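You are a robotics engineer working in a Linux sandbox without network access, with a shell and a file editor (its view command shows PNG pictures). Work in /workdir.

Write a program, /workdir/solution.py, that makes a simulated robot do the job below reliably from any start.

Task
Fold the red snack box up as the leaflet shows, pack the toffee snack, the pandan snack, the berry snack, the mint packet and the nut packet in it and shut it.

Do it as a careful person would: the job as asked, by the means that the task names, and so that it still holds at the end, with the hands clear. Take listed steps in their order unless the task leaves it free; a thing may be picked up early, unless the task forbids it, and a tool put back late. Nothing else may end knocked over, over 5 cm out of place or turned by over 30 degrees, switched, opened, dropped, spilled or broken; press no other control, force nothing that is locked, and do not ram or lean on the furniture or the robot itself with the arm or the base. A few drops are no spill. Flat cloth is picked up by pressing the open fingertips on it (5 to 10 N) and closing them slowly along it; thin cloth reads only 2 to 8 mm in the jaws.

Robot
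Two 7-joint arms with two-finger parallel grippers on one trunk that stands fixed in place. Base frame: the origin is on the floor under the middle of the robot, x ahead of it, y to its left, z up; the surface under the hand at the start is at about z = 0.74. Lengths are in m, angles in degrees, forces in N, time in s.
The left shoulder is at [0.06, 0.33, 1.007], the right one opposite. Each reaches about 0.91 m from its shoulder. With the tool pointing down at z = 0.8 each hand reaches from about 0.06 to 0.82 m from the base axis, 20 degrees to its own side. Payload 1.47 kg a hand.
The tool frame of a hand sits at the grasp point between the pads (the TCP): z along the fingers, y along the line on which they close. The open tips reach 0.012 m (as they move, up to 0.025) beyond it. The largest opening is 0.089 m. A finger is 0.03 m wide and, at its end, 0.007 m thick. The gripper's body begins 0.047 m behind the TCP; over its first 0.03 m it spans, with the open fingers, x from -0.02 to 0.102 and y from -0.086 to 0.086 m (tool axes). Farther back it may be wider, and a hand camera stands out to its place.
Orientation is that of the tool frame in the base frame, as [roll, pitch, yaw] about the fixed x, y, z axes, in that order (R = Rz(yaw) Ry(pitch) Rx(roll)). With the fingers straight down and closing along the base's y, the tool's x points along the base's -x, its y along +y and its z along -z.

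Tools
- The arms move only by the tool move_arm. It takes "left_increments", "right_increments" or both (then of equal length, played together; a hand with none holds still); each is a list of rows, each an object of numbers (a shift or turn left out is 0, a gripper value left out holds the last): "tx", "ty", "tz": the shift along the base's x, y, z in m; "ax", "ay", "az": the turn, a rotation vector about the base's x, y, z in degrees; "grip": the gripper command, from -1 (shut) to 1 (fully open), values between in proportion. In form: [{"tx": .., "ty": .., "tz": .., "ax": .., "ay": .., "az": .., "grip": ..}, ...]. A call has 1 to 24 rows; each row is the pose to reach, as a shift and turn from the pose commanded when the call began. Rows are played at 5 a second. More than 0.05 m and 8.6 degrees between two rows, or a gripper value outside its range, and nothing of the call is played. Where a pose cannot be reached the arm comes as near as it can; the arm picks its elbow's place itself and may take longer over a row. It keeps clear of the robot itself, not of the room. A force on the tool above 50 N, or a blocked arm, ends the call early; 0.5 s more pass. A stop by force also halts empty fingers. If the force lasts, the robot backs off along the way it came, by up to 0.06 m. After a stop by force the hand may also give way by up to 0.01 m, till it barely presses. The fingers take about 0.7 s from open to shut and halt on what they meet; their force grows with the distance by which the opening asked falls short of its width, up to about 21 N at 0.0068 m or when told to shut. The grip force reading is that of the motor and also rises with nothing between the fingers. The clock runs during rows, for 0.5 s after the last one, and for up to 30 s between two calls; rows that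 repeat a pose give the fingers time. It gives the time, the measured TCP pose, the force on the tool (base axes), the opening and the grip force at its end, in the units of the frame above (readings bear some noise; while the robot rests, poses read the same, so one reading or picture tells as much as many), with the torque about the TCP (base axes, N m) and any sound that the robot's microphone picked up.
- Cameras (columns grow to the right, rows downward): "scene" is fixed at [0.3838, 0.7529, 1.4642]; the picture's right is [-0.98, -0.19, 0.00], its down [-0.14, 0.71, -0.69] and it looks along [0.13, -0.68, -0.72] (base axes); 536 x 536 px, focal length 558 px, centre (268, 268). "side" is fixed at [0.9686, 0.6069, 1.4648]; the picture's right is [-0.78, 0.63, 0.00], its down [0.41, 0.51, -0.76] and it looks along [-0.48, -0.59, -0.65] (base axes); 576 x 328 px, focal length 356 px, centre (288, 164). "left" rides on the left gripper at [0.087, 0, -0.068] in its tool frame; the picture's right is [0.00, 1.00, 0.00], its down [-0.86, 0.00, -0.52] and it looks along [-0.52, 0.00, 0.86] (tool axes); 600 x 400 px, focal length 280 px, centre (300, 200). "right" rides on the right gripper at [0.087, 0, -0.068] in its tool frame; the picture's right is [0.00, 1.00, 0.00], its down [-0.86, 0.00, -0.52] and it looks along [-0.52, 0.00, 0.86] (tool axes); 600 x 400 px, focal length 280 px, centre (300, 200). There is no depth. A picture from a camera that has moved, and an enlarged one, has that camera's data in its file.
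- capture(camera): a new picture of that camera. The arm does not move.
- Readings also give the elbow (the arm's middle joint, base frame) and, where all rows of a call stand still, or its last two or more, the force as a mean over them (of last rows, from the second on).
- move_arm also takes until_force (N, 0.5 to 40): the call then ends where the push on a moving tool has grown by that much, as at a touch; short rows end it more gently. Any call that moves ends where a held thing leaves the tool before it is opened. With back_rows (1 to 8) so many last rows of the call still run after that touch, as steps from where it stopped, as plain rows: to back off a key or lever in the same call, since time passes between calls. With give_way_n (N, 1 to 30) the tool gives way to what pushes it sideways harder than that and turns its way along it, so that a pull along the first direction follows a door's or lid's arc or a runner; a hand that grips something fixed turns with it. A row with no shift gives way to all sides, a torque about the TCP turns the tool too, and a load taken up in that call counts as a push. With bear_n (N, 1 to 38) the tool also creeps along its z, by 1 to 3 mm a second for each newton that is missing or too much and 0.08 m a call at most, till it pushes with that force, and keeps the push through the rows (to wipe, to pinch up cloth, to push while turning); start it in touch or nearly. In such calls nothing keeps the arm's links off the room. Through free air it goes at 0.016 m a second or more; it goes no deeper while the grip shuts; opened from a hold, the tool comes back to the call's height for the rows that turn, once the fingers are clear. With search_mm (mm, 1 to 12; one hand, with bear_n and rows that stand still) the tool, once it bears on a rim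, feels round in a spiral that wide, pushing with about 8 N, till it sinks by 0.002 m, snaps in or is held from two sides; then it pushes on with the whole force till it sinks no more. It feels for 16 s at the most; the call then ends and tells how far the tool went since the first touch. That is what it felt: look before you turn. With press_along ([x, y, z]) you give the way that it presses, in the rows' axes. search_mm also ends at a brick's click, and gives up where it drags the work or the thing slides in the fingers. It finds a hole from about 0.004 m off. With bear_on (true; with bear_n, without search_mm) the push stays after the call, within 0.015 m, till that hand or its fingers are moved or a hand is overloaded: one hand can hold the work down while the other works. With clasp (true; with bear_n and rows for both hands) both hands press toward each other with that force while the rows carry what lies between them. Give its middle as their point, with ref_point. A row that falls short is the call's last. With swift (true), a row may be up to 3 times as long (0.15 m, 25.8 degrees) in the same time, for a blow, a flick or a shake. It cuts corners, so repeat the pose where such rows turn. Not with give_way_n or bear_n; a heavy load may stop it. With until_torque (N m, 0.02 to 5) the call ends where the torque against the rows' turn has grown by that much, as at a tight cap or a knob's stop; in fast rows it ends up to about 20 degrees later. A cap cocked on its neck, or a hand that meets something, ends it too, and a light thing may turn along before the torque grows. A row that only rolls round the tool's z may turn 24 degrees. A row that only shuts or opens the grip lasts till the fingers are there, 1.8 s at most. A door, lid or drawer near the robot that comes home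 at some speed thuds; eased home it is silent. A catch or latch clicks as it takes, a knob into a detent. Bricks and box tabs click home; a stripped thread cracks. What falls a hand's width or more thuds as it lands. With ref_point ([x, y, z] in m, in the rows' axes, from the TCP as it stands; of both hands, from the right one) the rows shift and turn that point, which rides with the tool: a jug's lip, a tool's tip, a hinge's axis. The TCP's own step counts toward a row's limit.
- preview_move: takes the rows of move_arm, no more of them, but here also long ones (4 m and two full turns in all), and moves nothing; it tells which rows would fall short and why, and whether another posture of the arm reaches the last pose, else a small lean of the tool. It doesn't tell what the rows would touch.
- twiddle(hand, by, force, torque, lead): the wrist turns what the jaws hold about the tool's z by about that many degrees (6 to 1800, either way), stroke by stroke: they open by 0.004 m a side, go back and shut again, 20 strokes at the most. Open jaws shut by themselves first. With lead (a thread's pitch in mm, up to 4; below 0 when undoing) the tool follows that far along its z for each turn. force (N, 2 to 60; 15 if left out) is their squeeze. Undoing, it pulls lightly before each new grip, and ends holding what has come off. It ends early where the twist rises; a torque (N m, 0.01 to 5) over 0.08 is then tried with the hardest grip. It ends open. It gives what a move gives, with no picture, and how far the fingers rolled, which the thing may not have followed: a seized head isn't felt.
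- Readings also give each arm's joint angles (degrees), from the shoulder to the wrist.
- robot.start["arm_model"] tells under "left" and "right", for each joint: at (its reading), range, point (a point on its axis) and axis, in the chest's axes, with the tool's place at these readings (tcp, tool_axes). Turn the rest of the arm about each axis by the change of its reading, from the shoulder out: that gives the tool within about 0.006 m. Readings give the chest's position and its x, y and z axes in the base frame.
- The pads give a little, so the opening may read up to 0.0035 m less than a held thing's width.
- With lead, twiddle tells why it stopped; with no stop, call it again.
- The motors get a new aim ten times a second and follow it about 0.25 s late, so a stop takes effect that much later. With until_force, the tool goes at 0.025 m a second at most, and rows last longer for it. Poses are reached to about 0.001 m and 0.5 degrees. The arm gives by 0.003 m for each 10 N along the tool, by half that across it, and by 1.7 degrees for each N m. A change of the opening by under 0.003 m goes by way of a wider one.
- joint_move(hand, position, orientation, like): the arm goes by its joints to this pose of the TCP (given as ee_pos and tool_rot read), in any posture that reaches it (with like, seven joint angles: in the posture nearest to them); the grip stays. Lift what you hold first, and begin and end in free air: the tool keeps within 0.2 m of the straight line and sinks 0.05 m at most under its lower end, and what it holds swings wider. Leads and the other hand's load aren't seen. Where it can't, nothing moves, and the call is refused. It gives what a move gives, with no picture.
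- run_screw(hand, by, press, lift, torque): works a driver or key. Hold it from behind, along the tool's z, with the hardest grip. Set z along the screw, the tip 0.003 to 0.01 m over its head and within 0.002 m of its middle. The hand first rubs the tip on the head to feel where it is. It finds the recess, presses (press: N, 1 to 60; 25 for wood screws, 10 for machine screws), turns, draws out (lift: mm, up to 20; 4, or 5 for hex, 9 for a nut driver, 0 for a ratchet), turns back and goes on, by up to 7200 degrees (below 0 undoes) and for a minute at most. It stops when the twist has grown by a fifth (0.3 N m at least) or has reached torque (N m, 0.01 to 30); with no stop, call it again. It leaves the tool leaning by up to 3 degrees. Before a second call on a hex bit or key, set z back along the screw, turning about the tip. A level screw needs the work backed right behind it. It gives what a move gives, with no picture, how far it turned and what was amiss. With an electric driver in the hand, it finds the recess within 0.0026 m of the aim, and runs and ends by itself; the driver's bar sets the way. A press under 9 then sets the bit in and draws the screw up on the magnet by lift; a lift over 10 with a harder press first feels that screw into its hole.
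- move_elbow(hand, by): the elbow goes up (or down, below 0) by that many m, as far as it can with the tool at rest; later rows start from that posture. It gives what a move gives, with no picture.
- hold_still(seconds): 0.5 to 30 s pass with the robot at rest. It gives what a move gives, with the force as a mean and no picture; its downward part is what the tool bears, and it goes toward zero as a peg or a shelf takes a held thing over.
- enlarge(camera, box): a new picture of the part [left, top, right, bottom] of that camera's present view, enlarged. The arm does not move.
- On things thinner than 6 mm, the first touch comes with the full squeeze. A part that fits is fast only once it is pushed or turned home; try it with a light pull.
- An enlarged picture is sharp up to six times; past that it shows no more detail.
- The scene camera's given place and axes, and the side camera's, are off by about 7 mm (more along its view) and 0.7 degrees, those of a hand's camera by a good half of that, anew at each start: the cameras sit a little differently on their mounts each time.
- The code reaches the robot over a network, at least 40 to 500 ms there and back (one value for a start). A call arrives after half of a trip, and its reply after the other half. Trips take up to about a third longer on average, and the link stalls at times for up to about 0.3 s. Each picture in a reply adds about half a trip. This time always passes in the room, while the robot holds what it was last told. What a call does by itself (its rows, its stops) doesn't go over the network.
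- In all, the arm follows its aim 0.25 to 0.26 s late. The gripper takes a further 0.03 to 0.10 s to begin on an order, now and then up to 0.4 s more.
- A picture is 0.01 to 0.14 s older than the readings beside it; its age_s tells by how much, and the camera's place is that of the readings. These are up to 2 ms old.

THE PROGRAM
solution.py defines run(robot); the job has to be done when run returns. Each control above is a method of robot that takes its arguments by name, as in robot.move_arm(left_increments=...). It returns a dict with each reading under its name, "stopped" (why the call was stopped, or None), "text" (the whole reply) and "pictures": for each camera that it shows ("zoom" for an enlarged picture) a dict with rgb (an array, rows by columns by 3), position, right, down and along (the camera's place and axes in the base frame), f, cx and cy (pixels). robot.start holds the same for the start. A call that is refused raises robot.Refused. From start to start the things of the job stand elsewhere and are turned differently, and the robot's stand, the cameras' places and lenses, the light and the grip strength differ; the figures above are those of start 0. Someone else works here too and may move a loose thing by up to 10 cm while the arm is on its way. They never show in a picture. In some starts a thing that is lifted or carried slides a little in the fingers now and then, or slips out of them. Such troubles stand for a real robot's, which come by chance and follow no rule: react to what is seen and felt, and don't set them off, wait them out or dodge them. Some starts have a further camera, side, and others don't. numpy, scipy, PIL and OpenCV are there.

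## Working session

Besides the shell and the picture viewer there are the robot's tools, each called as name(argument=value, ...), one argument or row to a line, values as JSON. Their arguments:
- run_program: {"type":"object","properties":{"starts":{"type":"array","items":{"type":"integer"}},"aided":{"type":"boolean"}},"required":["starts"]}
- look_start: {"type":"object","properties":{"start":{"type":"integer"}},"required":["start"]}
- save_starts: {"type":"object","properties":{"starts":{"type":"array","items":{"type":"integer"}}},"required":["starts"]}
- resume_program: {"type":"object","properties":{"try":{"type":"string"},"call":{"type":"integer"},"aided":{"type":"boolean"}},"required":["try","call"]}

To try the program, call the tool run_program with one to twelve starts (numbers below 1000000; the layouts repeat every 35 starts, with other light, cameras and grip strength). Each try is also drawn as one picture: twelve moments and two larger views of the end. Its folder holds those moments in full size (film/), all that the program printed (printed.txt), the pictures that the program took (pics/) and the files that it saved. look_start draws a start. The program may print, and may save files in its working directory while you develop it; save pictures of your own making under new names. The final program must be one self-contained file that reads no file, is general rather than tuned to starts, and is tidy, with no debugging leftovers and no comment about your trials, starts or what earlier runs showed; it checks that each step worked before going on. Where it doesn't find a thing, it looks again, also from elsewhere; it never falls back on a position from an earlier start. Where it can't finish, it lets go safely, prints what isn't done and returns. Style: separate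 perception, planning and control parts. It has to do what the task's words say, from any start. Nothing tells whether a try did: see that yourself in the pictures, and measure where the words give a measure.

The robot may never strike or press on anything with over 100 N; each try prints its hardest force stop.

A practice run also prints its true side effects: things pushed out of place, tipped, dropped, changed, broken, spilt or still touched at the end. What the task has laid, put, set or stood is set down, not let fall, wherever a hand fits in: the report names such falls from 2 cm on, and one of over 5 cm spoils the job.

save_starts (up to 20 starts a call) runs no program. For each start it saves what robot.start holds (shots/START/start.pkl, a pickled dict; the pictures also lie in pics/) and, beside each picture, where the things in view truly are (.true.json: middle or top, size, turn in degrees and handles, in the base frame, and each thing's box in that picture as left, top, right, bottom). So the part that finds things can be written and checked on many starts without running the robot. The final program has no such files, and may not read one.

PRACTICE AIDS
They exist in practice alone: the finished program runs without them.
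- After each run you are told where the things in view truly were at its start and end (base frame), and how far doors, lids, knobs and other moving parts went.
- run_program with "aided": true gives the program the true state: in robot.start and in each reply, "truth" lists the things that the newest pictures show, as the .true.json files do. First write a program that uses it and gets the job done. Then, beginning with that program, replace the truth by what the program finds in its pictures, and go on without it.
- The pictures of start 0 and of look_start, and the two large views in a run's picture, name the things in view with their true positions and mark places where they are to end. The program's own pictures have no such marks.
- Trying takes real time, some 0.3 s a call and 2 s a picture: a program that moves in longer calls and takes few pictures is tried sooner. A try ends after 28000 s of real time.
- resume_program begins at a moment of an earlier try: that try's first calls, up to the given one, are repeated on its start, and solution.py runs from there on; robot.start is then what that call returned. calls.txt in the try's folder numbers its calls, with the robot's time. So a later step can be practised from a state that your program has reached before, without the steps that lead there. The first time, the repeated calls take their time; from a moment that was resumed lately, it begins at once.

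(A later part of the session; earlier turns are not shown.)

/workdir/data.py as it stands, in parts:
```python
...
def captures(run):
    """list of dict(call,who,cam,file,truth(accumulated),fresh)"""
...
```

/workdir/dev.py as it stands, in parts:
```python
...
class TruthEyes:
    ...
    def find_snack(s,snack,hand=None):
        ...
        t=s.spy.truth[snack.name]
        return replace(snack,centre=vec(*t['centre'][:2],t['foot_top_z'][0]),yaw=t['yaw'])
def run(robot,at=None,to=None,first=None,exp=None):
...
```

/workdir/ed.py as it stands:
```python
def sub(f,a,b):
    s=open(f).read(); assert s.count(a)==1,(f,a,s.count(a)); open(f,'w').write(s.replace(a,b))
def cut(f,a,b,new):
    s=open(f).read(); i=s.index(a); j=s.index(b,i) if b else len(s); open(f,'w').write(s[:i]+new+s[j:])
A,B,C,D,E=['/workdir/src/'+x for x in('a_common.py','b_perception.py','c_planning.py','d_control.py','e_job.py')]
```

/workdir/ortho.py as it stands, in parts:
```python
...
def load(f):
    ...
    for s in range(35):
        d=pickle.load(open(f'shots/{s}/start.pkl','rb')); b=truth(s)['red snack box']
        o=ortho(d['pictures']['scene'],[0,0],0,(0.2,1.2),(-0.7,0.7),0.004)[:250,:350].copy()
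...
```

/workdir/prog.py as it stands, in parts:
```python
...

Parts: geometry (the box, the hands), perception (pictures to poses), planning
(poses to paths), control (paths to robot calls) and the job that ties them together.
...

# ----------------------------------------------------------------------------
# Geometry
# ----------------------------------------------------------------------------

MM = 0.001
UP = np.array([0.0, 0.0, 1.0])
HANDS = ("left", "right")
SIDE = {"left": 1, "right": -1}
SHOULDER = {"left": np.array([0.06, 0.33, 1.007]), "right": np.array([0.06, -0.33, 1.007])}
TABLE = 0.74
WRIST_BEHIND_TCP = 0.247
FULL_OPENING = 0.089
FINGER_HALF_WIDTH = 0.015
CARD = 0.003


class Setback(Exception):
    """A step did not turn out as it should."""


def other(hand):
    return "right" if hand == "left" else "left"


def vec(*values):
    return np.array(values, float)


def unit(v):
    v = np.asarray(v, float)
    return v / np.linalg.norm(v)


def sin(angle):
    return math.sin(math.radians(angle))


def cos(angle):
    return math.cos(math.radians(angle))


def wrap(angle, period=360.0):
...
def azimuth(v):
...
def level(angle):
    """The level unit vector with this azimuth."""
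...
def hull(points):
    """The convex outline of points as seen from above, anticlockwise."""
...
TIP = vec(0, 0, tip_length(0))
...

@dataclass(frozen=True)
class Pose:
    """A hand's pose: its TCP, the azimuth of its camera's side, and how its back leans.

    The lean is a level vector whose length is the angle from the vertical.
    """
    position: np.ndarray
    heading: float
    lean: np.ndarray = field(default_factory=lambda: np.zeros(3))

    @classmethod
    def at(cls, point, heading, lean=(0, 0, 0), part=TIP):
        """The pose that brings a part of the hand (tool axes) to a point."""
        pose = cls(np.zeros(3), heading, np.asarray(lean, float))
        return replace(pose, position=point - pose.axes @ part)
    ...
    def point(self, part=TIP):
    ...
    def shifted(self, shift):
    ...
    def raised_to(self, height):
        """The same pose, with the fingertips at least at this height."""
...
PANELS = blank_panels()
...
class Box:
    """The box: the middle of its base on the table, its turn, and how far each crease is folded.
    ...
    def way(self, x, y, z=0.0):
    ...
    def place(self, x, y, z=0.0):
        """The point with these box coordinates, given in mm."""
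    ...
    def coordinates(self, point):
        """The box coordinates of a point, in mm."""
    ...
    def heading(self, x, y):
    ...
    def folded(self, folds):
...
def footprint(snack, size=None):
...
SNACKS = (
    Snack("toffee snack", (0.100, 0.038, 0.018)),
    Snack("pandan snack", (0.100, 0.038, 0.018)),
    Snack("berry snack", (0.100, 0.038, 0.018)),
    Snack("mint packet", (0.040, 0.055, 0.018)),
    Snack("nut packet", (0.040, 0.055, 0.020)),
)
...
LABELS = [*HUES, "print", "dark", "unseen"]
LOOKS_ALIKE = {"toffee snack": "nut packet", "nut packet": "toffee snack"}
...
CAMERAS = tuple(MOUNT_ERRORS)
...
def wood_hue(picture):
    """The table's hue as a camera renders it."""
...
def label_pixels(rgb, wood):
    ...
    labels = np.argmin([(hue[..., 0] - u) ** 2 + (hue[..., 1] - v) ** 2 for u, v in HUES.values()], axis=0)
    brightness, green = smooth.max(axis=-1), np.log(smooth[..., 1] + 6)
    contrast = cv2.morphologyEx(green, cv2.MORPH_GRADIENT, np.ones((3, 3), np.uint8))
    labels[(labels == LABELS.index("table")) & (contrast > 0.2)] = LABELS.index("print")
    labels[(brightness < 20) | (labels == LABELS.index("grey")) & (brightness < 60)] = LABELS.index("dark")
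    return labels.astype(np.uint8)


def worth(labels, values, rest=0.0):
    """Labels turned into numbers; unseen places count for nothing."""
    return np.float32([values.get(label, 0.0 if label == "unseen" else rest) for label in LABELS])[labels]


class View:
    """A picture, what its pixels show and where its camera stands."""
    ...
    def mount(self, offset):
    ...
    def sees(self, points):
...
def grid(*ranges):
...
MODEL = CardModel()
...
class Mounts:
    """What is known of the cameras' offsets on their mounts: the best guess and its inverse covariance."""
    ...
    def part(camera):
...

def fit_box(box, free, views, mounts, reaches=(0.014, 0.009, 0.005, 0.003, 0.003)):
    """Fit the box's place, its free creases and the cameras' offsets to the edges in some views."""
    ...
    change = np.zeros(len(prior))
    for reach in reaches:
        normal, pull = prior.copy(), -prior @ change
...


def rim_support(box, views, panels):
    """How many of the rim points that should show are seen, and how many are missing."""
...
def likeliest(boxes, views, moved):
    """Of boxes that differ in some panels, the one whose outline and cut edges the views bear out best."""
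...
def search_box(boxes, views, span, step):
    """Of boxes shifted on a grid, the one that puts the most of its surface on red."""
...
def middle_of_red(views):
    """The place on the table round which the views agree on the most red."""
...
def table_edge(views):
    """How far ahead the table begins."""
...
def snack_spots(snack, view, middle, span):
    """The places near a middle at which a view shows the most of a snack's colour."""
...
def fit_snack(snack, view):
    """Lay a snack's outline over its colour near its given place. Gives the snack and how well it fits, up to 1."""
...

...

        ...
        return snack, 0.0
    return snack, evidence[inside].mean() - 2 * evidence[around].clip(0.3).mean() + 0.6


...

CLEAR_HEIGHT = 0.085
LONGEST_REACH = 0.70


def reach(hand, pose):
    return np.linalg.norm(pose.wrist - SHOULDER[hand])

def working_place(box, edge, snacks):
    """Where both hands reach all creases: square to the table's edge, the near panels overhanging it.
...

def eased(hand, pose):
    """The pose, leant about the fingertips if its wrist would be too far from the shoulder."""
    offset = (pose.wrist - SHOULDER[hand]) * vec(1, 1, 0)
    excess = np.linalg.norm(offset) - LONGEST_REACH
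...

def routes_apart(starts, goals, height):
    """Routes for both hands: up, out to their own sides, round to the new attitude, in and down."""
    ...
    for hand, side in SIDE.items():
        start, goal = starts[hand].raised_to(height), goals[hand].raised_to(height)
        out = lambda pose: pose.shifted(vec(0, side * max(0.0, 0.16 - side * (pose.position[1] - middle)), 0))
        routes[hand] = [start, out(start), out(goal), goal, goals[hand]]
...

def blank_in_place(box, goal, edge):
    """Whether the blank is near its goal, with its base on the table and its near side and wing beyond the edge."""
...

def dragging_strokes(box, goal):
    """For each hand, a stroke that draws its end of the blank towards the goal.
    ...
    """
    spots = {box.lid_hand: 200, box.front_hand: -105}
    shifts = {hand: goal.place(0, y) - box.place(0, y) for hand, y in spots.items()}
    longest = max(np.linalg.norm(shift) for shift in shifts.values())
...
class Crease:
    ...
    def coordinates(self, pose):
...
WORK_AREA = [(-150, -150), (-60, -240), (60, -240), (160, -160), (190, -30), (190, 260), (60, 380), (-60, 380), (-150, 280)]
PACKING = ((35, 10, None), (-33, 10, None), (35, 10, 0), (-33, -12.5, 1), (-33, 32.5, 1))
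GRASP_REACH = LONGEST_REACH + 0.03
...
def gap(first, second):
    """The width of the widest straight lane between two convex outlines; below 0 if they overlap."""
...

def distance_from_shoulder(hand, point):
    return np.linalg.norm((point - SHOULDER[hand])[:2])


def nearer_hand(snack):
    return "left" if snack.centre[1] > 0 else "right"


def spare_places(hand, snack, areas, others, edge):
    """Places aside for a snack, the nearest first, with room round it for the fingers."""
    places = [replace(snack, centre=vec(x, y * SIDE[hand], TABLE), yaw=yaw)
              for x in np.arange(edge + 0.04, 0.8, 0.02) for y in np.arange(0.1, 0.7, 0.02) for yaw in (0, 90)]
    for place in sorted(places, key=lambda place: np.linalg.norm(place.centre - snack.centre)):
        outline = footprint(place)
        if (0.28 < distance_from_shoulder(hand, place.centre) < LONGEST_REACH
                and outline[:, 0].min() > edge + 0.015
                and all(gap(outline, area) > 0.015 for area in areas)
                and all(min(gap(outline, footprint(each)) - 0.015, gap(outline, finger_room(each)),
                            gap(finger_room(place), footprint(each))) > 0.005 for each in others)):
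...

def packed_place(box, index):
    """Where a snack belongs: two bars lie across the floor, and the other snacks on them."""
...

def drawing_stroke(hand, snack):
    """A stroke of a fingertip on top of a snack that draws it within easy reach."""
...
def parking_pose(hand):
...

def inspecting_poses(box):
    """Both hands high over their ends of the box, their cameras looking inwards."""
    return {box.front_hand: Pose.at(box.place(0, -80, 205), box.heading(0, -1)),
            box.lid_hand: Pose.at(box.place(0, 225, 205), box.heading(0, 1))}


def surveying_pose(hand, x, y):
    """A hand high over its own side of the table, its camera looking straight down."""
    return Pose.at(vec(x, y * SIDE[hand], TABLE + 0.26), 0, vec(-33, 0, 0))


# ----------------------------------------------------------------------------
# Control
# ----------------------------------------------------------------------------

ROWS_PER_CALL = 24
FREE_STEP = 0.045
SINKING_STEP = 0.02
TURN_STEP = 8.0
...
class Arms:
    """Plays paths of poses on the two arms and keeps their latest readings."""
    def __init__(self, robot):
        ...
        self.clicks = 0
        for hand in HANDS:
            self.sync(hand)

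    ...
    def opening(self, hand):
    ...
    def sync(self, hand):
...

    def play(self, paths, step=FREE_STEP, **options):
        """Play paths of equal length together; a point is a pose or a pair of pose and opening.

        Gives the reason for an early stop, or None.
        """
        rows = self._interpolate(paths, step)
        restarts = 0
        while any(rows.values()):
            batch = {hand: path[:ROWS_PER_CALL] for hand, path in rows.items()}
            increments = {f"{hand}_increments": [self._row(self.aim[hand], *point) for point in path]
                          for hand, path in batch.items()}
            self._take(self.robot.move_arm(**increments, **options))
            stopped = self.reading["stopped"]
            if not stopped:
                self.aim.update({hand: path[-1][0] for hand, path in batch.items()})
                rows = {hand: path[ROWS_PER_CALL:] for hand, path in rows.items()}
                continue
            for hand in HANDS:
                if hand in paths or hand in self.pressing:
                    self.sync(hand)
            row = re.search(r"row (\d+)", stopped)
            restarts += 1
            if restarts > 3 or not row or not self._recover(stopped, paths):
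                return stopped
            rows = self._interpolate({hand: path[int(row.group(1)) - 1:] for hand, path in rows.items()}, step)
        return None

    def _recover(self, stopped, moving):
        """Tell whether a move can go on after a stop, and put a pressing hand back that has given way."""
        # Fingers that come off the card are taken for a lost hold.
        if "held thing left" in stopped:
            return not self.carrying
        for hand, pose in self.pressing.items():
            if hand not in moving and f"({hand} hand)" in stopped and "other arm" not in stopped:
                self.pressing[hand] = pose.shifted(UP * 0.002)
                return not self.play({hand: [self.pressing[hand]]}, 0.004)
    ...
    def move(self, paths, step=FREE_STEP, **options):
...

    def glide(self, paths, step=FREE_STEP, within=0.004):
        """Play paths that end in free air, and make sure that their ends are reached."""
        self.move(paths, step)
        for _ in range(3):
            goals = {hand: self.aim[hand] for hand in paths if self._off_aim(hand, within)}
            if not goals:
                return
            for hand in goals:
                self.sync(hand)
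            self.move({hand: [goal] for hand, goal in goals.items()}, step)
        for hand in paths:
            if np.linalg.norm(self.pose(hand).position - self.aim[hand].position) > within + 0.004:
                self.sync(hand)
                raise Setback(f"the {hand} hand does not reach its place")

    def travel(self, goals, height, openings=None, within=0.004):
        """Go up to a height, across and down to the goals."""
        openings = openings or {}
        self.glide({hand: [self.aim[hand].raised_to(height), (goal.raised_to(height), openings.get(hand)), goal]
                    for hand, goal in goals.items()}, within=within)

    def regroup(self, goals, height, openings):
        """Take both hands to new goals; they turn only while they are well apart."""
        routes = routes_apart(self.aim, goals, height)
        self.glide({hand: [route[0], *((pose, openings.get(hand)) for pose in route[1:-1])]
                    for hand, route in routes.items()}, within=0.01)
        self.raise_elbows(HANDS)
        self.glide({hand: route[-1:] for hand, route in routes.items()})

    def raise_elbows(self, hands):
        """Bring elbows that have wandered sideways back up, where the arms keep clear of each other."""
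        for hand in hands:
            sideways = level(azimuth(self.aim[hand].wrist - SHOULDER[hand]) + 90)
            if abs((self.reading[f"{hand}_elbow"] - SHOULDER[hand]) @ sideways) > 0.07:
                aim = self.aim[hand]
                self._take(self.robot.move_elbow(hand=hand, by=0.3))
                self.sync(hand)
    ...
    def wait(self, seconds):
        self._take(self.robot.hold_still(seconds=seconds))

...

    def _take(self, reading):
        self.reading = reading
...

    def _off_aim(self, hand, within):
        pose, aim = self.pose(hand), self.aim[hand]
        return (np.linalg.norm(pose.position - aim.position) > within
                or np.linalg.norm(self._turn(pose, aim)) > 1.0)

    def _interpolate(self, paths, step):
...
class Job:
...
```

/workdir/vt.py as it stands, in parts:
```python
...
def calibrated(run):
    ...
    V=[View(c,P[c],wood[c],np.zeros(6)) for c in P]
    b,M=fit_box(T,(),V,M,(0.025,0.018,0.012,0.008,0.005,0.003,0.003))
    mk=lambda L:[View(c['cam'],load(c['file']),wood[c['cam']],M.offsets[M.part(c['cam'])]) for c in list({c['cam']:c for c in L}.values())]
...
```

View /workdir/pics/a.jpg

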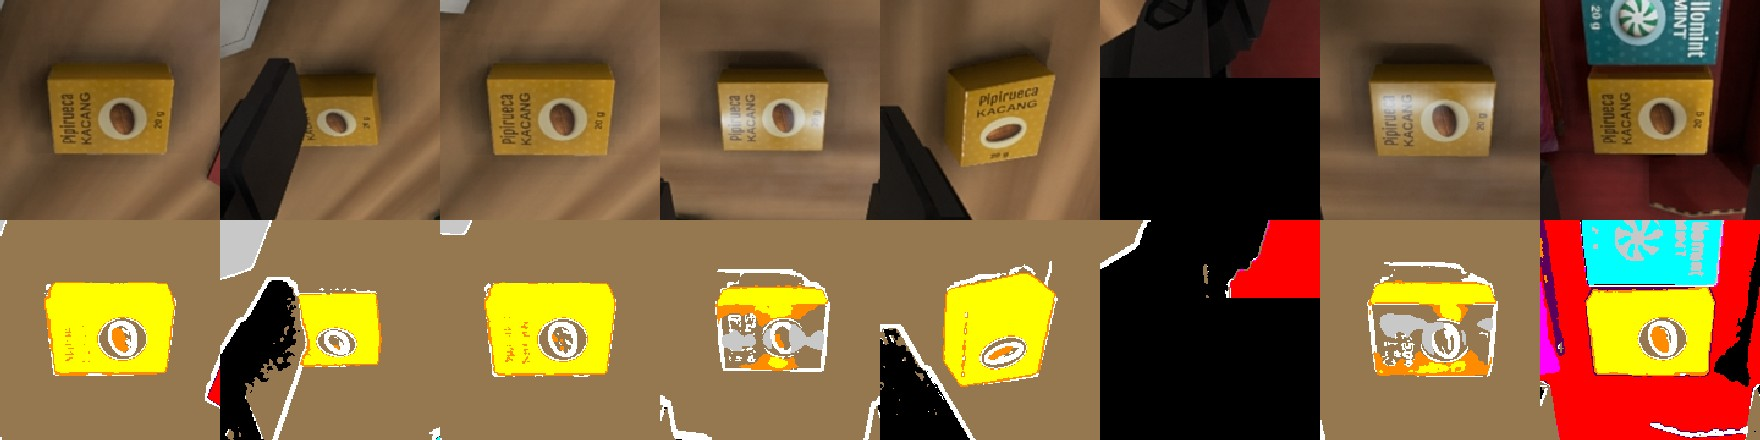

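```bash
cd /workdir
python - <<'E'
from ed import *
cut(B,'    brightness, green = smooth','def worth(','''    brightness, green = smooth.max(axis=-1), np.log(smooth[..., 1] + 6)
    labels[(brightness < 20) | (labels == LABELS.index("grey")) & (brightness < 60)] = LABELS.index("dark")
    # Print and glare may have the wood's hue, but the wood is smooth and comes in large patches.
    wooden = labels == LABELS.index("table")
    smooth_wood = wooden & (cv2.morphologyEx(green, cv2.MORPH_GRADIENT, np.ones((3, 3), np.uint8)) < 0.2)
    _, patches, sizes, _ = cv2.connectedComponentsWithStats(smooth_wood.astype(np.uint8), connectivity=4)
    labels[wooden & ~(smooth_wood & (sizes[patches, cv2.CC_STAT_AREA] > 2500))] = LABELS.index("print")
    return labels.astype(np.uint8)


''')
sub(B,'''    return snack, evidence[inside].mean() - 2 * evidence[around].clip(0.3).mean() + 0.6
''','''    return snack, evidence[inside].mean() - 2 * (evidence[around] - 0.3).clip(0).mean()


class Eyes:
    """Takes pictures and finds the things of the job in the latest ones."""

    def __init__(self, robot):
        self.robot = robot
        self.mounts = Mounts()
        self.wood = {camera: wood_hue(robot.start["pictures"][camera]) for camera in CAMERAS}
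        self.views = [self._view(camera, robot.start) for camera in CAMERAS]

    def _view(self, camera, reply):
        return View(camera, reply["pictures"][camera], self.wood[camera], self.mounts.offsets[Mounts.part(camera)])

    def look(self, *cameras):
        self.views = [self._view(camera, self.robot.capture(camera=camera)) for camera in cameras]

    @property
    def near_views(self):
        """The hands' views, which no arm hides."""
        return [view for view in self.views if view.camera in HANDS]

    def find_blank(self):
        """Search the whole table for the flat blank."""
        middle = middle_of_red(self.views)
        guesses = [search_box([Box(middle - level(yaw + 90) * side * 0.06, yaw, side) for yaw in range(-90, 90, 6)],
                              self.views, 0.06, 0.012) for side in (1, -1)]
        return self.find_box(guesses, learn=True)

    def find_box(self, guesses, moved=(), learn=False):
        """Find the box near one of some guesses, with the moved creases measured afresh; None if it is not seen.

        With learn, the fit also improves the cameras' offsets.
        """
        fits = [self._fit(guess, moved) for guess in guesses]
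        if max(fit.share for fit in fits) < 0.7:
            turned = ([replace(guess, yaw=guess.yaw + turn) for turn in range(-36, 37, 6)] for guess in guesses)
            fits += [self._fit(search_box(boxes, self.views, 0.15, 0.015), moved) for boxes in turned]
        best = max(fits, key=lambda fit: fit.seen - fit.missing)
        found = best.share > 0.5 and best.seen > 30
        if found and learn:
            self.mounts = best.mounts
        for view in self.views:
            view.mount(self.mounts.offsets[Mounts.part(view.camera)])
        return best.box if found else None

    def _fit(self, box, moved):
        for _ in range(2):
            for name in moved:
                angles = range(-45 if "ear" in name else 0, 121, 5)
                box = likeliest([box.folded({name: angle}) for angle in angles], self.near_views, [name])
            start = box
            box, mounts = fit_box(box, moved, self.views, self.mounts)
            if np.linalg.norm(box.centre - start.centre) < 0.004:
                break
        return Fit(box, mounts, *rim_support(box, self.near_views, range(len(PANELS))))

    def find_edge(self):
        return table_edge(self.near_views)

    def find_snacks(self, snacks, least, span):
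        """Find snacks round their given places, and at their given heights; those that fit badly are left out."""
        fits = [fit_snack(replace(snack, centre=spot), view) for snack in snacks for view in self.views
                for spot in snack_spots(snack, view, snack.centre, span)]
        found = {}
        for snack, quality in sorted(fits, key=lambda fit: -fit[1]):
            twin = found.get(LOOKS_ALIKE.get(snack.name))
            if quality > least and not (twin and np.linalg.norm(twin.centre - snack.centre) < 0.04):
                found.setdefault(snack.name, snack)
        return found

    def find_snack(self, snack, span=0.06):
        return self.find_snacks([snack], 0.3, span).get(snack.name)


def bare_table(views, points):
    """Whether each of some points is seen to be table, or card that is going to be moved."""
    seen = [worth(view.sees(points), {"table": 1.0, "card": 1.0, "print": 0.0, "dark": 0.0}, -1.0) for view in views]
    return np.max(seen, axis=0) > 0
''')
sub(B,'''def fit_box(box, free, views, mounts, reaches=(0.014, 0.009, 0.005, 0.003, 0.003)):''','''@dataclass(frozen=True)
class Fit:
    """A fitted box, and how many points of its rim are seen and missing."""
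    box: Box
    mounts: Mounts
    seen: int
    missing: int

    @property
    def share(self):
        return self.seen / max(1, self.seen + self.missing)


def fit_box(box, free, views, mounts):''')
sub(B,'    for reach in reaches:','    for reach in (0.02, 0.014, 0.009, 0.005, 0.003, 0.003):')
E
sed -i 's/,(0.025,0.018,0.012,0.008,0.005,0.003,0.003))/)/' vt.py; python build.py
cat > t.py <<'E'
from vt import *
class R:
    def __init__(s,P): s.start={'pictures':P}
for s in range(35):
    d=pickle.load(open(f'shots/{s}/start.pkl','rb')); T=truth0(s); t0=time.time(); e=Eyes(R(d['pictures'])); b=e.find_blank(); tb=truebox(T)
    f=e.find_snacks([replace(k,centre=vec(.6,0,TABLE)) for k in SNACKS],0.4,0.75)
    print(s,b and err(b,tb),e.find_edge().round(3),[round(np.linalg.norm(f[k.name].centre[:2]-T[k.name]['centre'][:2])*1000) if k.name in f else None for k in SNACKS if k.name in T],f'{time.time()-t0:.1f}',end=' | ' if s%2==0 else '\n')
run='60:17'; b,M,mk=calibrated(run); print()
for c in data.captures(run):
    if c['call'] in(36,382,391): t=c['truth']['nut packet']; print(fit_snack(replace(SNACKS[4],centre=vec(*t['centre'][:2],t['foot_top_z'][0])),mk([c])[0]),t['centre'])
E
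python t.py
```

```text
0 (  0.5,  2.2,-0.6) 0.322 [11, 4, 2, 4, 5] 0.9 | 1 ( -1.3, -3.0,-0.4) 0.32 [4, 4, 4, 2, 4] 0.9
2 ( -1.0,  2.2, 0.3) 0.416 [1, 2, 3, 4, 4] 0.8 | 3 ( -2.8,  2.2, 0.5) 0.366 [3, 2, 4, 3, 3] 0.9
4 ( -5.3,  0.7, 0.5) 0.458 [6, 5, 5, 5, 5] 0.9 | 5 (  2.3,  0.0,-0.5) 0.456 [None, 4, 3, 2, 4] 0.9
6 (  1.1, -1.5,-0.0) 0.324 [1, 1, 1, 4, 4] 0.9 | 7 (  1.3, -0.8, 0.4) 0.418 [3, 3, 3, 1, 1] 0.9
8 (  0.1, -2.5,-0.5) 0.46 [2, 1, 2, 2, 0] 0.9 | 9 ( -0.2,  1.8, 0.4) 0.368 [2, 7, 2, 2, 2] 0.8
10 (  0.1, -1.0, 0.4) 0.37 [3, 3, 1, 1, 1] 0.8 | 11 ( -1.8,  3.3, 0.6) 0.46 [5, 5, 4, 5, 3] 0.8
12 (  0.1,  1.3,-0.6) 0.508 [1, 4, 2, 0, 3] 0.9 | 13 ( -1.4,  3.1, 0.5) 0.418 [3, 6, 5, 4, 4] 0.9
14 (  1.1,  0.4, 0.1) 0.324 [4, 2, 1, 3, 5] 0.8 | 15 ( -1.9, -0.1,-0.0) 0.416 [2, 2, 2, 0, 2] 0.8
16 ( -2.7,  1.3,-0.6) 0.462 [4, 3, 2, 1, 1] 0.8 | 17 ( -5.0, -0.0,-0.4) 0.34 [5, 4, 4, 5, 4] 0.8
18 ( -0.6, -3.7, 0.1) 0.368 [7, 6, 5, 5, 5] 0.9 | 19 (  1.5, -1.0, 0.5) 0.464 [3, 2, 4, 2, 1] 0.9
20 ( -0.2, -0.8,-0.8) 0.424 [2, 11, 2, 3, 3] 0.7 | 21 ( -3.1, -2.8, 0.4) 0.316 [4, 3, 5, 5, 2] 0.8
22 ( -3.3, -2.0,-0.2) 0.414 [3, 3, 4, 3, 3] 0.7 | 23 ( -0.6,  1.8,-0.1) 0.464 [3, 2, 3, 2, 3] 0.8
24 ( -2.3,  0.6,-0.4) 0.416 [1, 2, 3, 1, 1] 0.8 | 25 ( -0.2, -1.6,-0.1) 0.318 [2, 2, 1, 2, 1] 0.9
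26 (  3.7, -6.2,-0.5) 0.418 [6, 7, 6, 8, 8] 0.7 | 27 (  2.0,  0.0, 0.1) 0.418 [2, 2, 2, 2, 3] 0.8
28 (  1.8,  1.2,-0.2) 0.324 [5, 4, 2, 4, 4] 0.8 | 29 ( -1.8,  1.4,-0.4) 0.416 [1, 4, 3, 2, 2] 0.8
30 (  0.1,  0.2,-0.5) 0.37 [0, 1, 2, 1, 1] 0.9 | 31 ( -0.8, -5.8,-0.0) 0.41 [4, 6, 5, 6, 7] 0.9
32 ( -3.5, -0.2, 0.0) 0.366 [3, 1, 3, 4, 3] 0.8 | 33 ( -1.1,  1.1,-0.5) 0.416 [13, 4, 5, 4, 3] 0.8
34 (  3.9,  0.4, 0.4) 0.376 [6, 5, 4, 4, 7] 0.9 | 
(Snack(name='nut packet', size=(0.04, 0.055, 0.02), centre=array([0.58103551, 0.33796571, 0.74      ]), yaw=0), np.float32(0.48643836)) [0.58, 0.339, 0.75]
(Snack(name='nut packet', size=(0.04, 0.055, 0.02), centre=array([0.58096571, 0.33796449, 0.74      ]), yaw=0), np.float32(0.48927468)) [0.58, 0.339, 0.75]
(Snack(name='nut packet', size=(0.04, 0.055, 0.02), centre=array([ 0.39 , -0.008,  0.761]), yaw=90), np.float32(0.7729408)) [0.39, -0.008, 0.771]
```

```bash
cd /workdir && mkdir -p old && cp -r src old/src_060 && cp dev.py old/dev_060.py && python - <<'E'
from ed import *
# ---- perception: table views
cut(B,'''

def bare_table(''',None,'''
    def remember_table(self):
        self.table_views += self.near_views

    def is_bare(self, points):
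        """Whether all of some points were seen to be table, or card that has been slid off since."""
        values = {"table": 1.0, "card": 1.0, "print": 0.0, "dark": 0.0}
        return bool(np.all(sum(worth(view.sees(points), values, -1.0) for view in self.table_views) > 0))
''')
sub(B,'''        self.views = [self._view(camera, robot.start) for camera in CAMERAS]
''','''        self.views = [self._view(camera, robot.start) for camera in CAMERAS]
        self.table_views = []
''')
sub(B,'''        for view in self.views:
            view.mount(self.mounts''','''        for view in self.views + self.table_views:
            view.mount(self.mounts''')
# ---- planning
cut(C,'def reach(hand, pose):','def working_place','''def distance_from_shoulder(hand, point):
    return np.linalg.norm((point - SHOULDER[hand])[:2])


def overreach(hand, pose, reach=LONGEST_REACH):
    """The level way by which a pose's wrist is too far from the shoulder."""
    offset = pose.wrist - SHOULDER[hand]
    excess = distance_from_shoulder(hand, pose.wrist) - math.sqrt(reach ** 2 - offset[2] ** 2)
    return level(azimuth(offset)) * max(0.0, excess)


def eased(hand, pose):
    """The pose, leant about the fingertips if its wrist would be too far from the shoulder."""
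    lean = pose.lean - np.degrees(overreach(hand, pose) / (WRIST_BEHIND_TCP + TIP[2]))
    return Pose.at(pose.point(), pose.heading, lean)


''')
cut(C,'def eased(hand, pose):\n    """The pose, leant about the fingertips if its wrist would be too far from the shoulder."""\n    offset','def routes_apart','')
cut(C,'def distance_from_shoulder(hand, point):\n    return np.linalg.norm((point - SHOULDER[hand])[:2])\n\n\ndef nearer_hand','def nearer_hand','')
cut(C,'def blank_in_place(','def dragging_strokes','''def box_in_place(box, goal, edge, slack):
    """Whether the box is near its goal, with its base on the table and its near side and wing beyond the edge."""
    miss = np.abs(box.centre - goal.centre).max()
    return (miss < 0.015 + 4 * slack and (box.tipped or abs(box.yaw) < 3 + 500 * slack)
            and all(0.047 - slack < box.place(0, y)[0] - edge < 0.106 + slack for y in (0, 225)))


''')
sub(C,'''    spots = {box.lid_hand: 200, box.front_hand: -105}
''','''    spots = {box.lid_hand: 200}
    if not box.tipped:
        spots[box.front_hand] = -105 if box.folds["front wall"] < 5 else -20
''')
cut(C,'def inspecting_poses(box):',None,'''def inspecting_poses(box):
    """Both hands high over their ends of the box, their cameras looking inwards."""
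    poses = {box.front_hand: Pose.at(box.place(0, -80) + UP * HIGH, box.heading(0, -1)),
             box.lid_hand: Pose.at(box.place(0, 225) + UP * HIGH, box.heading(0, 1))}
    return {hand: pose.shifted(-overreach(hand, pose, 0.64)) for hand, pose in poses.items()}


def facing_poses():
    """Both hands high over the middle of the table, their cameras looking inwards."""
    return {hand: Pose.at(vec(0.48, 0.17 * side, TABLE + 0.23), 90 * side) for hand, side in SIDE.items()}


def surveying_poses(edge):
    """Pairs of poses, each hand high over its own side of the table with its camera looking straight down."""
    for ahead, aside in ((0.15, 0.36), (0.15, 0.52), (0.22, 0.22), (0.25, 0.45)):
        yield {hand: Pose.at(vec(max(0.35, edge) + ahead, aside * side, TABLE + 0.26), 0, vec(-33, 0, 0))
               for hand, side in SIDE.items()}
''')
sub(C,'CLEAR_HEIGHT = 0.085\n','''LOW = 0.035  # heights of the fingertips that clear the snacks,
CLEAR = 0.085  # the walls,
HIGH = 0.205  # and the raised lid
''')
sub(C,'''def packed_place(''','''def ground_needed(place, edge):
    """Points of the table under and round a snack, and ahead of it where the hand's camera stands out."""
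    low, high = footprint(place).min(axis=0) - 0.02, footprint(place).max(axis=0) + 0.02
    ahead = np.linspace(max(low[0], edge + 0.01), max(high[0], place.centre[0] + 0.08), 10)
    return grid(ahead, np.linspace(low[1], high[1], 8), [TABLE]).reshape(-1, 3)


def in_tray(box, point):
    return bool(np.all(np.abs(box.coordinates(point)[:2]) < (91, 81)))


def resting(snack, box, others):
    """The snack at the height of what lies under it: the table, the tray's floor or a packed snack."""
    floor = TABLE + CARD * in_tray(box, snack.centre)
    under = [each.centre[2] + each.size[2] for each in others if gap(footprint(snack), footprint(each)) < -0.015]
    return replace(snack, centre=vec(*snack.centre[:2], max([floor, *under])))


def lies_at(snack, place, within):
    return np.linalg.norm(snack.centre - place.centre) < within and abs(wrap(snack.yaw - place.yaw, 180)) < 15


def packed_place(''')
sub(C,'(-33, -12.5, 1), (-33, 32.5, 1))','(-33, -14, 1), (-33, 34, 1))')
sub(C,'''def drawing_stroke(''','''def as_held(snack, grasp, pose):
    """Where a snack that was taken with a grasp is when the hand has a pose."""
    centre = pose.point((snack.centre - grasp.position) @ grasp.axes)
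    return replace(snack, centre=centre, yaw=pose.heading)


def drawing_stroke(''')
# ---- control
cut(D,'    def play(self','    def _recover','''    def play(self, paths, step=FREE_STEP, **options):
        """Play paths of equal length together; a point is a pose or a pair of pose and opening.

        Gives the reason for an early stop, or None.
        """
        rows = self._interpolate(paths, step)
        for _ in range(30):
            if not any(rows.values()):
                return None
            batch = {hand: path[:ROWS_PER_CALL] for hand, path in rows.items()}
            increments = {f"{hand}_increments": [self._row(self.aim[hand], *point) for point in path]
                          for hand, path in batch.items()}
            self._call(self.robot.move_arm, **increments, **options)
            stopped = self.reading["stopped"]
            short = re.search(r"out of reach.*?row (\\d+)", self.reading["text"])
            if not stopped and not short:
                self.aim.update({hand: path[-1][0] for hand, path in batch.items()})
                rows = {hand: path[ROWS_PER_CALL:] for hand, path in rows.items()}
                continue
            for hand in HANDS:
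                if hand in paths or stopped and hand in self.pressing:
                    self.sync(hand)
            if stopped:
                row = re.search(r"row (\\d+)", stopped)
                if not row or not self._recover(stopped, paths):
                    return stopped
                played = int(row.group(1)) - 1
            else:
                played = int(short.group(1))
                if played >= len(next(iter(rows.values()))):
                    return "the end of the path is out of reach"
            rows = self._interpolate({hand: path[played:] for hand, path in rows.items()}, step)
        return "the path is stopped again and again"

''')
cut(D,'    def glide(self','    def regroup','''    def glide(self, paths, step=FREE_STEP, within=0.004):
        """Play paths that end in free air, and make sure that their ends are reached."""
        self.move(paths, step)
        for _ in range(3):
            goals = {hand: self.aim[hand] for hand in paths if self._off_aim(hand, within)}
            if not goals or max(map(self._miss, goals)) > 0.03:
                break
            for hand in goals:
                self.sync(hand)
            self.move({hand: [goal] for hand, goal in goals.items()}, step)
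        for hand in paths:
            if self._miss(hand) > within + 0.004:
                raise Setback(f"the {hand} hand does not reach its place")

    def travel(self, goals, height, opening=None, within=0.004):
        """Go up to a height, across and down to the goals."""
        self.glide({hand: [eased(hand, self.aim[hand].raised_to(height)),
                           (eased(hand, goal.raised_to(height)), opening), goal]
                    for hand, goal in goals.items()}, within=within)

''')
sub(D,'''    def _off_aim(self, hand, within):
        pose, aim = self.pose(hand), self.aim[hand]
        return (np.linalg.norm(pose.position - aim.position) > within
                or np.linalg.norm(self._turn(pose, aim)) > 1.0)
''','''    def _miss(self, hand):
        return np.linalg.norm(self.pose(hand).position - self.aim[hand].position)

    def _off_aim(self, hand, within):
        return self._miss(hand) > within or np.linalg.norm(self._turn(self.pose(hand), self.aim[hand])) > 1.0
''')
cut(D,'    def _take(self','    def _miss','''    def _call(self, control, **arguments):
        try:
            self.reading = control(**arguments)
        except self.robot.Refused as refusal:
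            raise Setback(f"a call was refused: {refusal}") from refusal
        self.clicks += str(self.reading.get("heard")).count("click")

''')
sub(D,'self._take(self.robot.move_elbow(hand=hand, by=0.3))','self._call(self.robot.move_elbow, hand=hand, by=0.3)')
sub(D,'self._take(self.robot.hold_still(seconds=seconds))','self._call(self.robot.hold_still, seconds=seconds)')
sub(D,'''        routes = routes_apart(self.aim, goals, height)
''','''        self.raise_elbows()
        routes = routes_apart(self.aim, goals, height)
''')
sub(D,'self.raise_elbows(HANDS)','self.raise_elbows()')
sub(D,'def raise_elbows(self, hands):','def raise_elbows(self):')
sub(D,'''        for hand in hands:
            sideways''','''        for hand in HANDS:
            sideways''')
sub(D,'''            if abs((self.reading[f"{hand}_elbow"] - SHOULDER[hand]) @ sideways) > 0.07:''','''            offset = abs((self.reading[f"{hand}_elbow"] - SHOULDER[hand]) @ sideways)
            if offset > 0.06 and self.aim[hand].point()[2] > TABLE + 0.07:''')
sub(D,'''        for hand, pose in self.pressing.items():
            if hand not in moving and f"({hand} hand)" in stopped and "other arm" not in stopped:
''','''        for hand, pose in self.pressing.items():
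            if hand not in moving and f"({hand} hand)" in stopped and "other arm" not in stopped:
''')
sub(D,'''    def _call(self''','''    def withdraw(self, height):
        """Lift both hands straight off whatever they touch."""
        self.pressing.clear()
        for hand in HANDS:
            self.sync(hand)
        for rise, step in ((0.02, 0.005), (height - TABLE, 0.02)):
            goals = {hand: aim.raised_to(min(height, aim.point()[2] + rise)) for hand, aim in self.aim.items()}
            self.play({hand: [eased(hand, goal)] for hand, goal in goals.items()}, step)

    def _call(self''')
sub(C,'''        start, goal = starts[hand].raised_to(height), goals[hand].raised_to(height)
''','''        start, goal = (eased(hand, poses[hand].raised_to(height)) for poses in (starts, goals))
''')
open(E,'w').write('''# ----------------------------------------------------------------------------
# The job
# ----------------------------------------------------------------------------

ATTEMPTS = 4


class Bench:
    """The robot, what it knows of the things on the table, and its ways of looking at them."""

    def __init__(self, robot):
        self.arms = Arms(robot)
        self.eyes = Eyes(robot)
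        self.box = None
        self.edge = None
        self.snacks = {}
        self.packed = []

    def look_from(self, poses):
        self.arms.regroup(poses, TABLE + HIGH, dict.fromkeys(HANDS, FULL_OPENING))
        self.eyes.look(*CAMERAS)

    def survey(self):
        """Find the blank, the table's edge and the snacks, and learn from the blank how the cameras sit."""
        self._study_table()
        self.look_from(facing_poses())
        self._study_table()
        self.edge = self.eyes.find_edge()
        for poses in surveying_poses(self.edge):
            self.look_from(poses)
            self._study_table()
            self.note_snacks(0.4)
            if self.box and len(self.snacks) == len(SNACKS):
                self.edge = table_edge(self.eyes.table_views[len(HANDS):])
                return
        missing = [snack.name for snack in SNACKS if snack.name not in self.snacks]
        raise Setback(f"the {missing[0] if missing else 'blank'} is nowhere to be seen")

    def _study_table(self):
        self.box = self.box and self.eyes.find_box([self.box], learn=True) or self.eyes.find_blank()
        self.eyes.remember_table()

    def note_snacks(self, least, moved=0.0):
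        """Take note of the loose snacks that the latest views show anywhere on the table."""
        sought = [replace(snack, centre=vec(self.edge + 0.2, 0, TABLE)) for snack in SNACKS]
        for name, snack in self.eyes.find_snacks(sought, least, 0.75).items():
            known = self.snacks.get(name)
            plausible = snack.centre[0] > self.edge - 0.02 and name not in self.packed
            if plausible and (not known or np.linalg.norm(snack.centre - known.centre) > moved):
                self.snacks[name] = snack

    def seek_snack(self, name):
        """Find a snack that is not where it was thought to be: from here, from over the box, then from all round."""
        del self.snacks[name]
        self.eyes.look(*CAMERAS)
        self.note_snacks(0.5, moved=0.03)
        for poses in (inspecting_poses(self.box), *surveying_poses(self.edge)):
            if name not in self.snacks:
                self.look_from(poses)
                self.note_snacks(0.4, moved=0.03)
        if name not in self.snacks:
            raise Hopeless(f"the {name} is nowhere to be seen")
        self.snacks[name] = self.at_rest(self.snacks[name])

    def at_rest(self, snack):
        return resting(snack, self.box, [self.snacks[name] for name in self.packed])

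    def inspect(self, guesses=None, moved=()):
        """Measure the box's place and its moved creases from above."""
        for poses in (inspecting_poses(self.box), facing_poses(), *surveying_poses(self.edge)):
            self.look_from(poses)
            box = self.eyes.find_box(guesses or [self.box], moved)
            if box:
                self.box = box
                return
        raise Hopeless("the box cannot be made out")

    def glance(self, *hands):
        """Measure the box's place again, from where the hands are; it must not have moved far."""
        self.eyes.look(*hands, "scene")
        box = self.eyes.find_box([self.box])
        if not box or np.linalg.norm(box.centre - self.box.centre) > 0.025:
            raise Setback("the box is not where it was")
        self.box = box

    def park(self, *hands):
        self.arms.travel({hand: parking_pose(hand) for hand in hands}, TABLE + HIGH, within=0.01)


class Carrier:
    """Takes snacks and sets them down."""

    def __init__(self, bench):
        self.bench = bench
        self.arms, self.eyes = bench.arms, bench.eyes
        self.held = None  # the hand, the snack where it lay, and the grasp

    def carry(self, name, place):
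        """Bring a snack to a place, and make sure that it lies there."""
        bench = self.bench
        self.pick(name)
        hand, snack, _ = self.held
        self.put(place, self.passing_height(snack.centre, place.centre))
        self.eyes.look(hand)
        seen = self.eyes.find_snack(place)
        if not seen:
            bench.snacks[name] = place
            raise Setback(f"the {name} is not where it was set down")
        bench.snacks[name] = seen
        if not lies_at(seen, place, 0.012):
            raise Setback(f"the {name} lies askew")

    def passing_height(self, start, end):
        """The height at which the fingertips clear the box on a straight way."""
        box = self.bench.box
        corners = np.vstack(MODEL.corners(box))
        lane = hull([point + level(angle) * 0.06 for point in (start, end) for angle in range(0, 360, 45)])
        tops = [outline[:, 2].max() for outline in MODEL.corners(box) if gap(lane, hull_with_width(outline)) < 0]
        return max(TABLE + LOW, max(tops, default=0) + 0.03)
''')
E
echo
```

```text
(no output)
```

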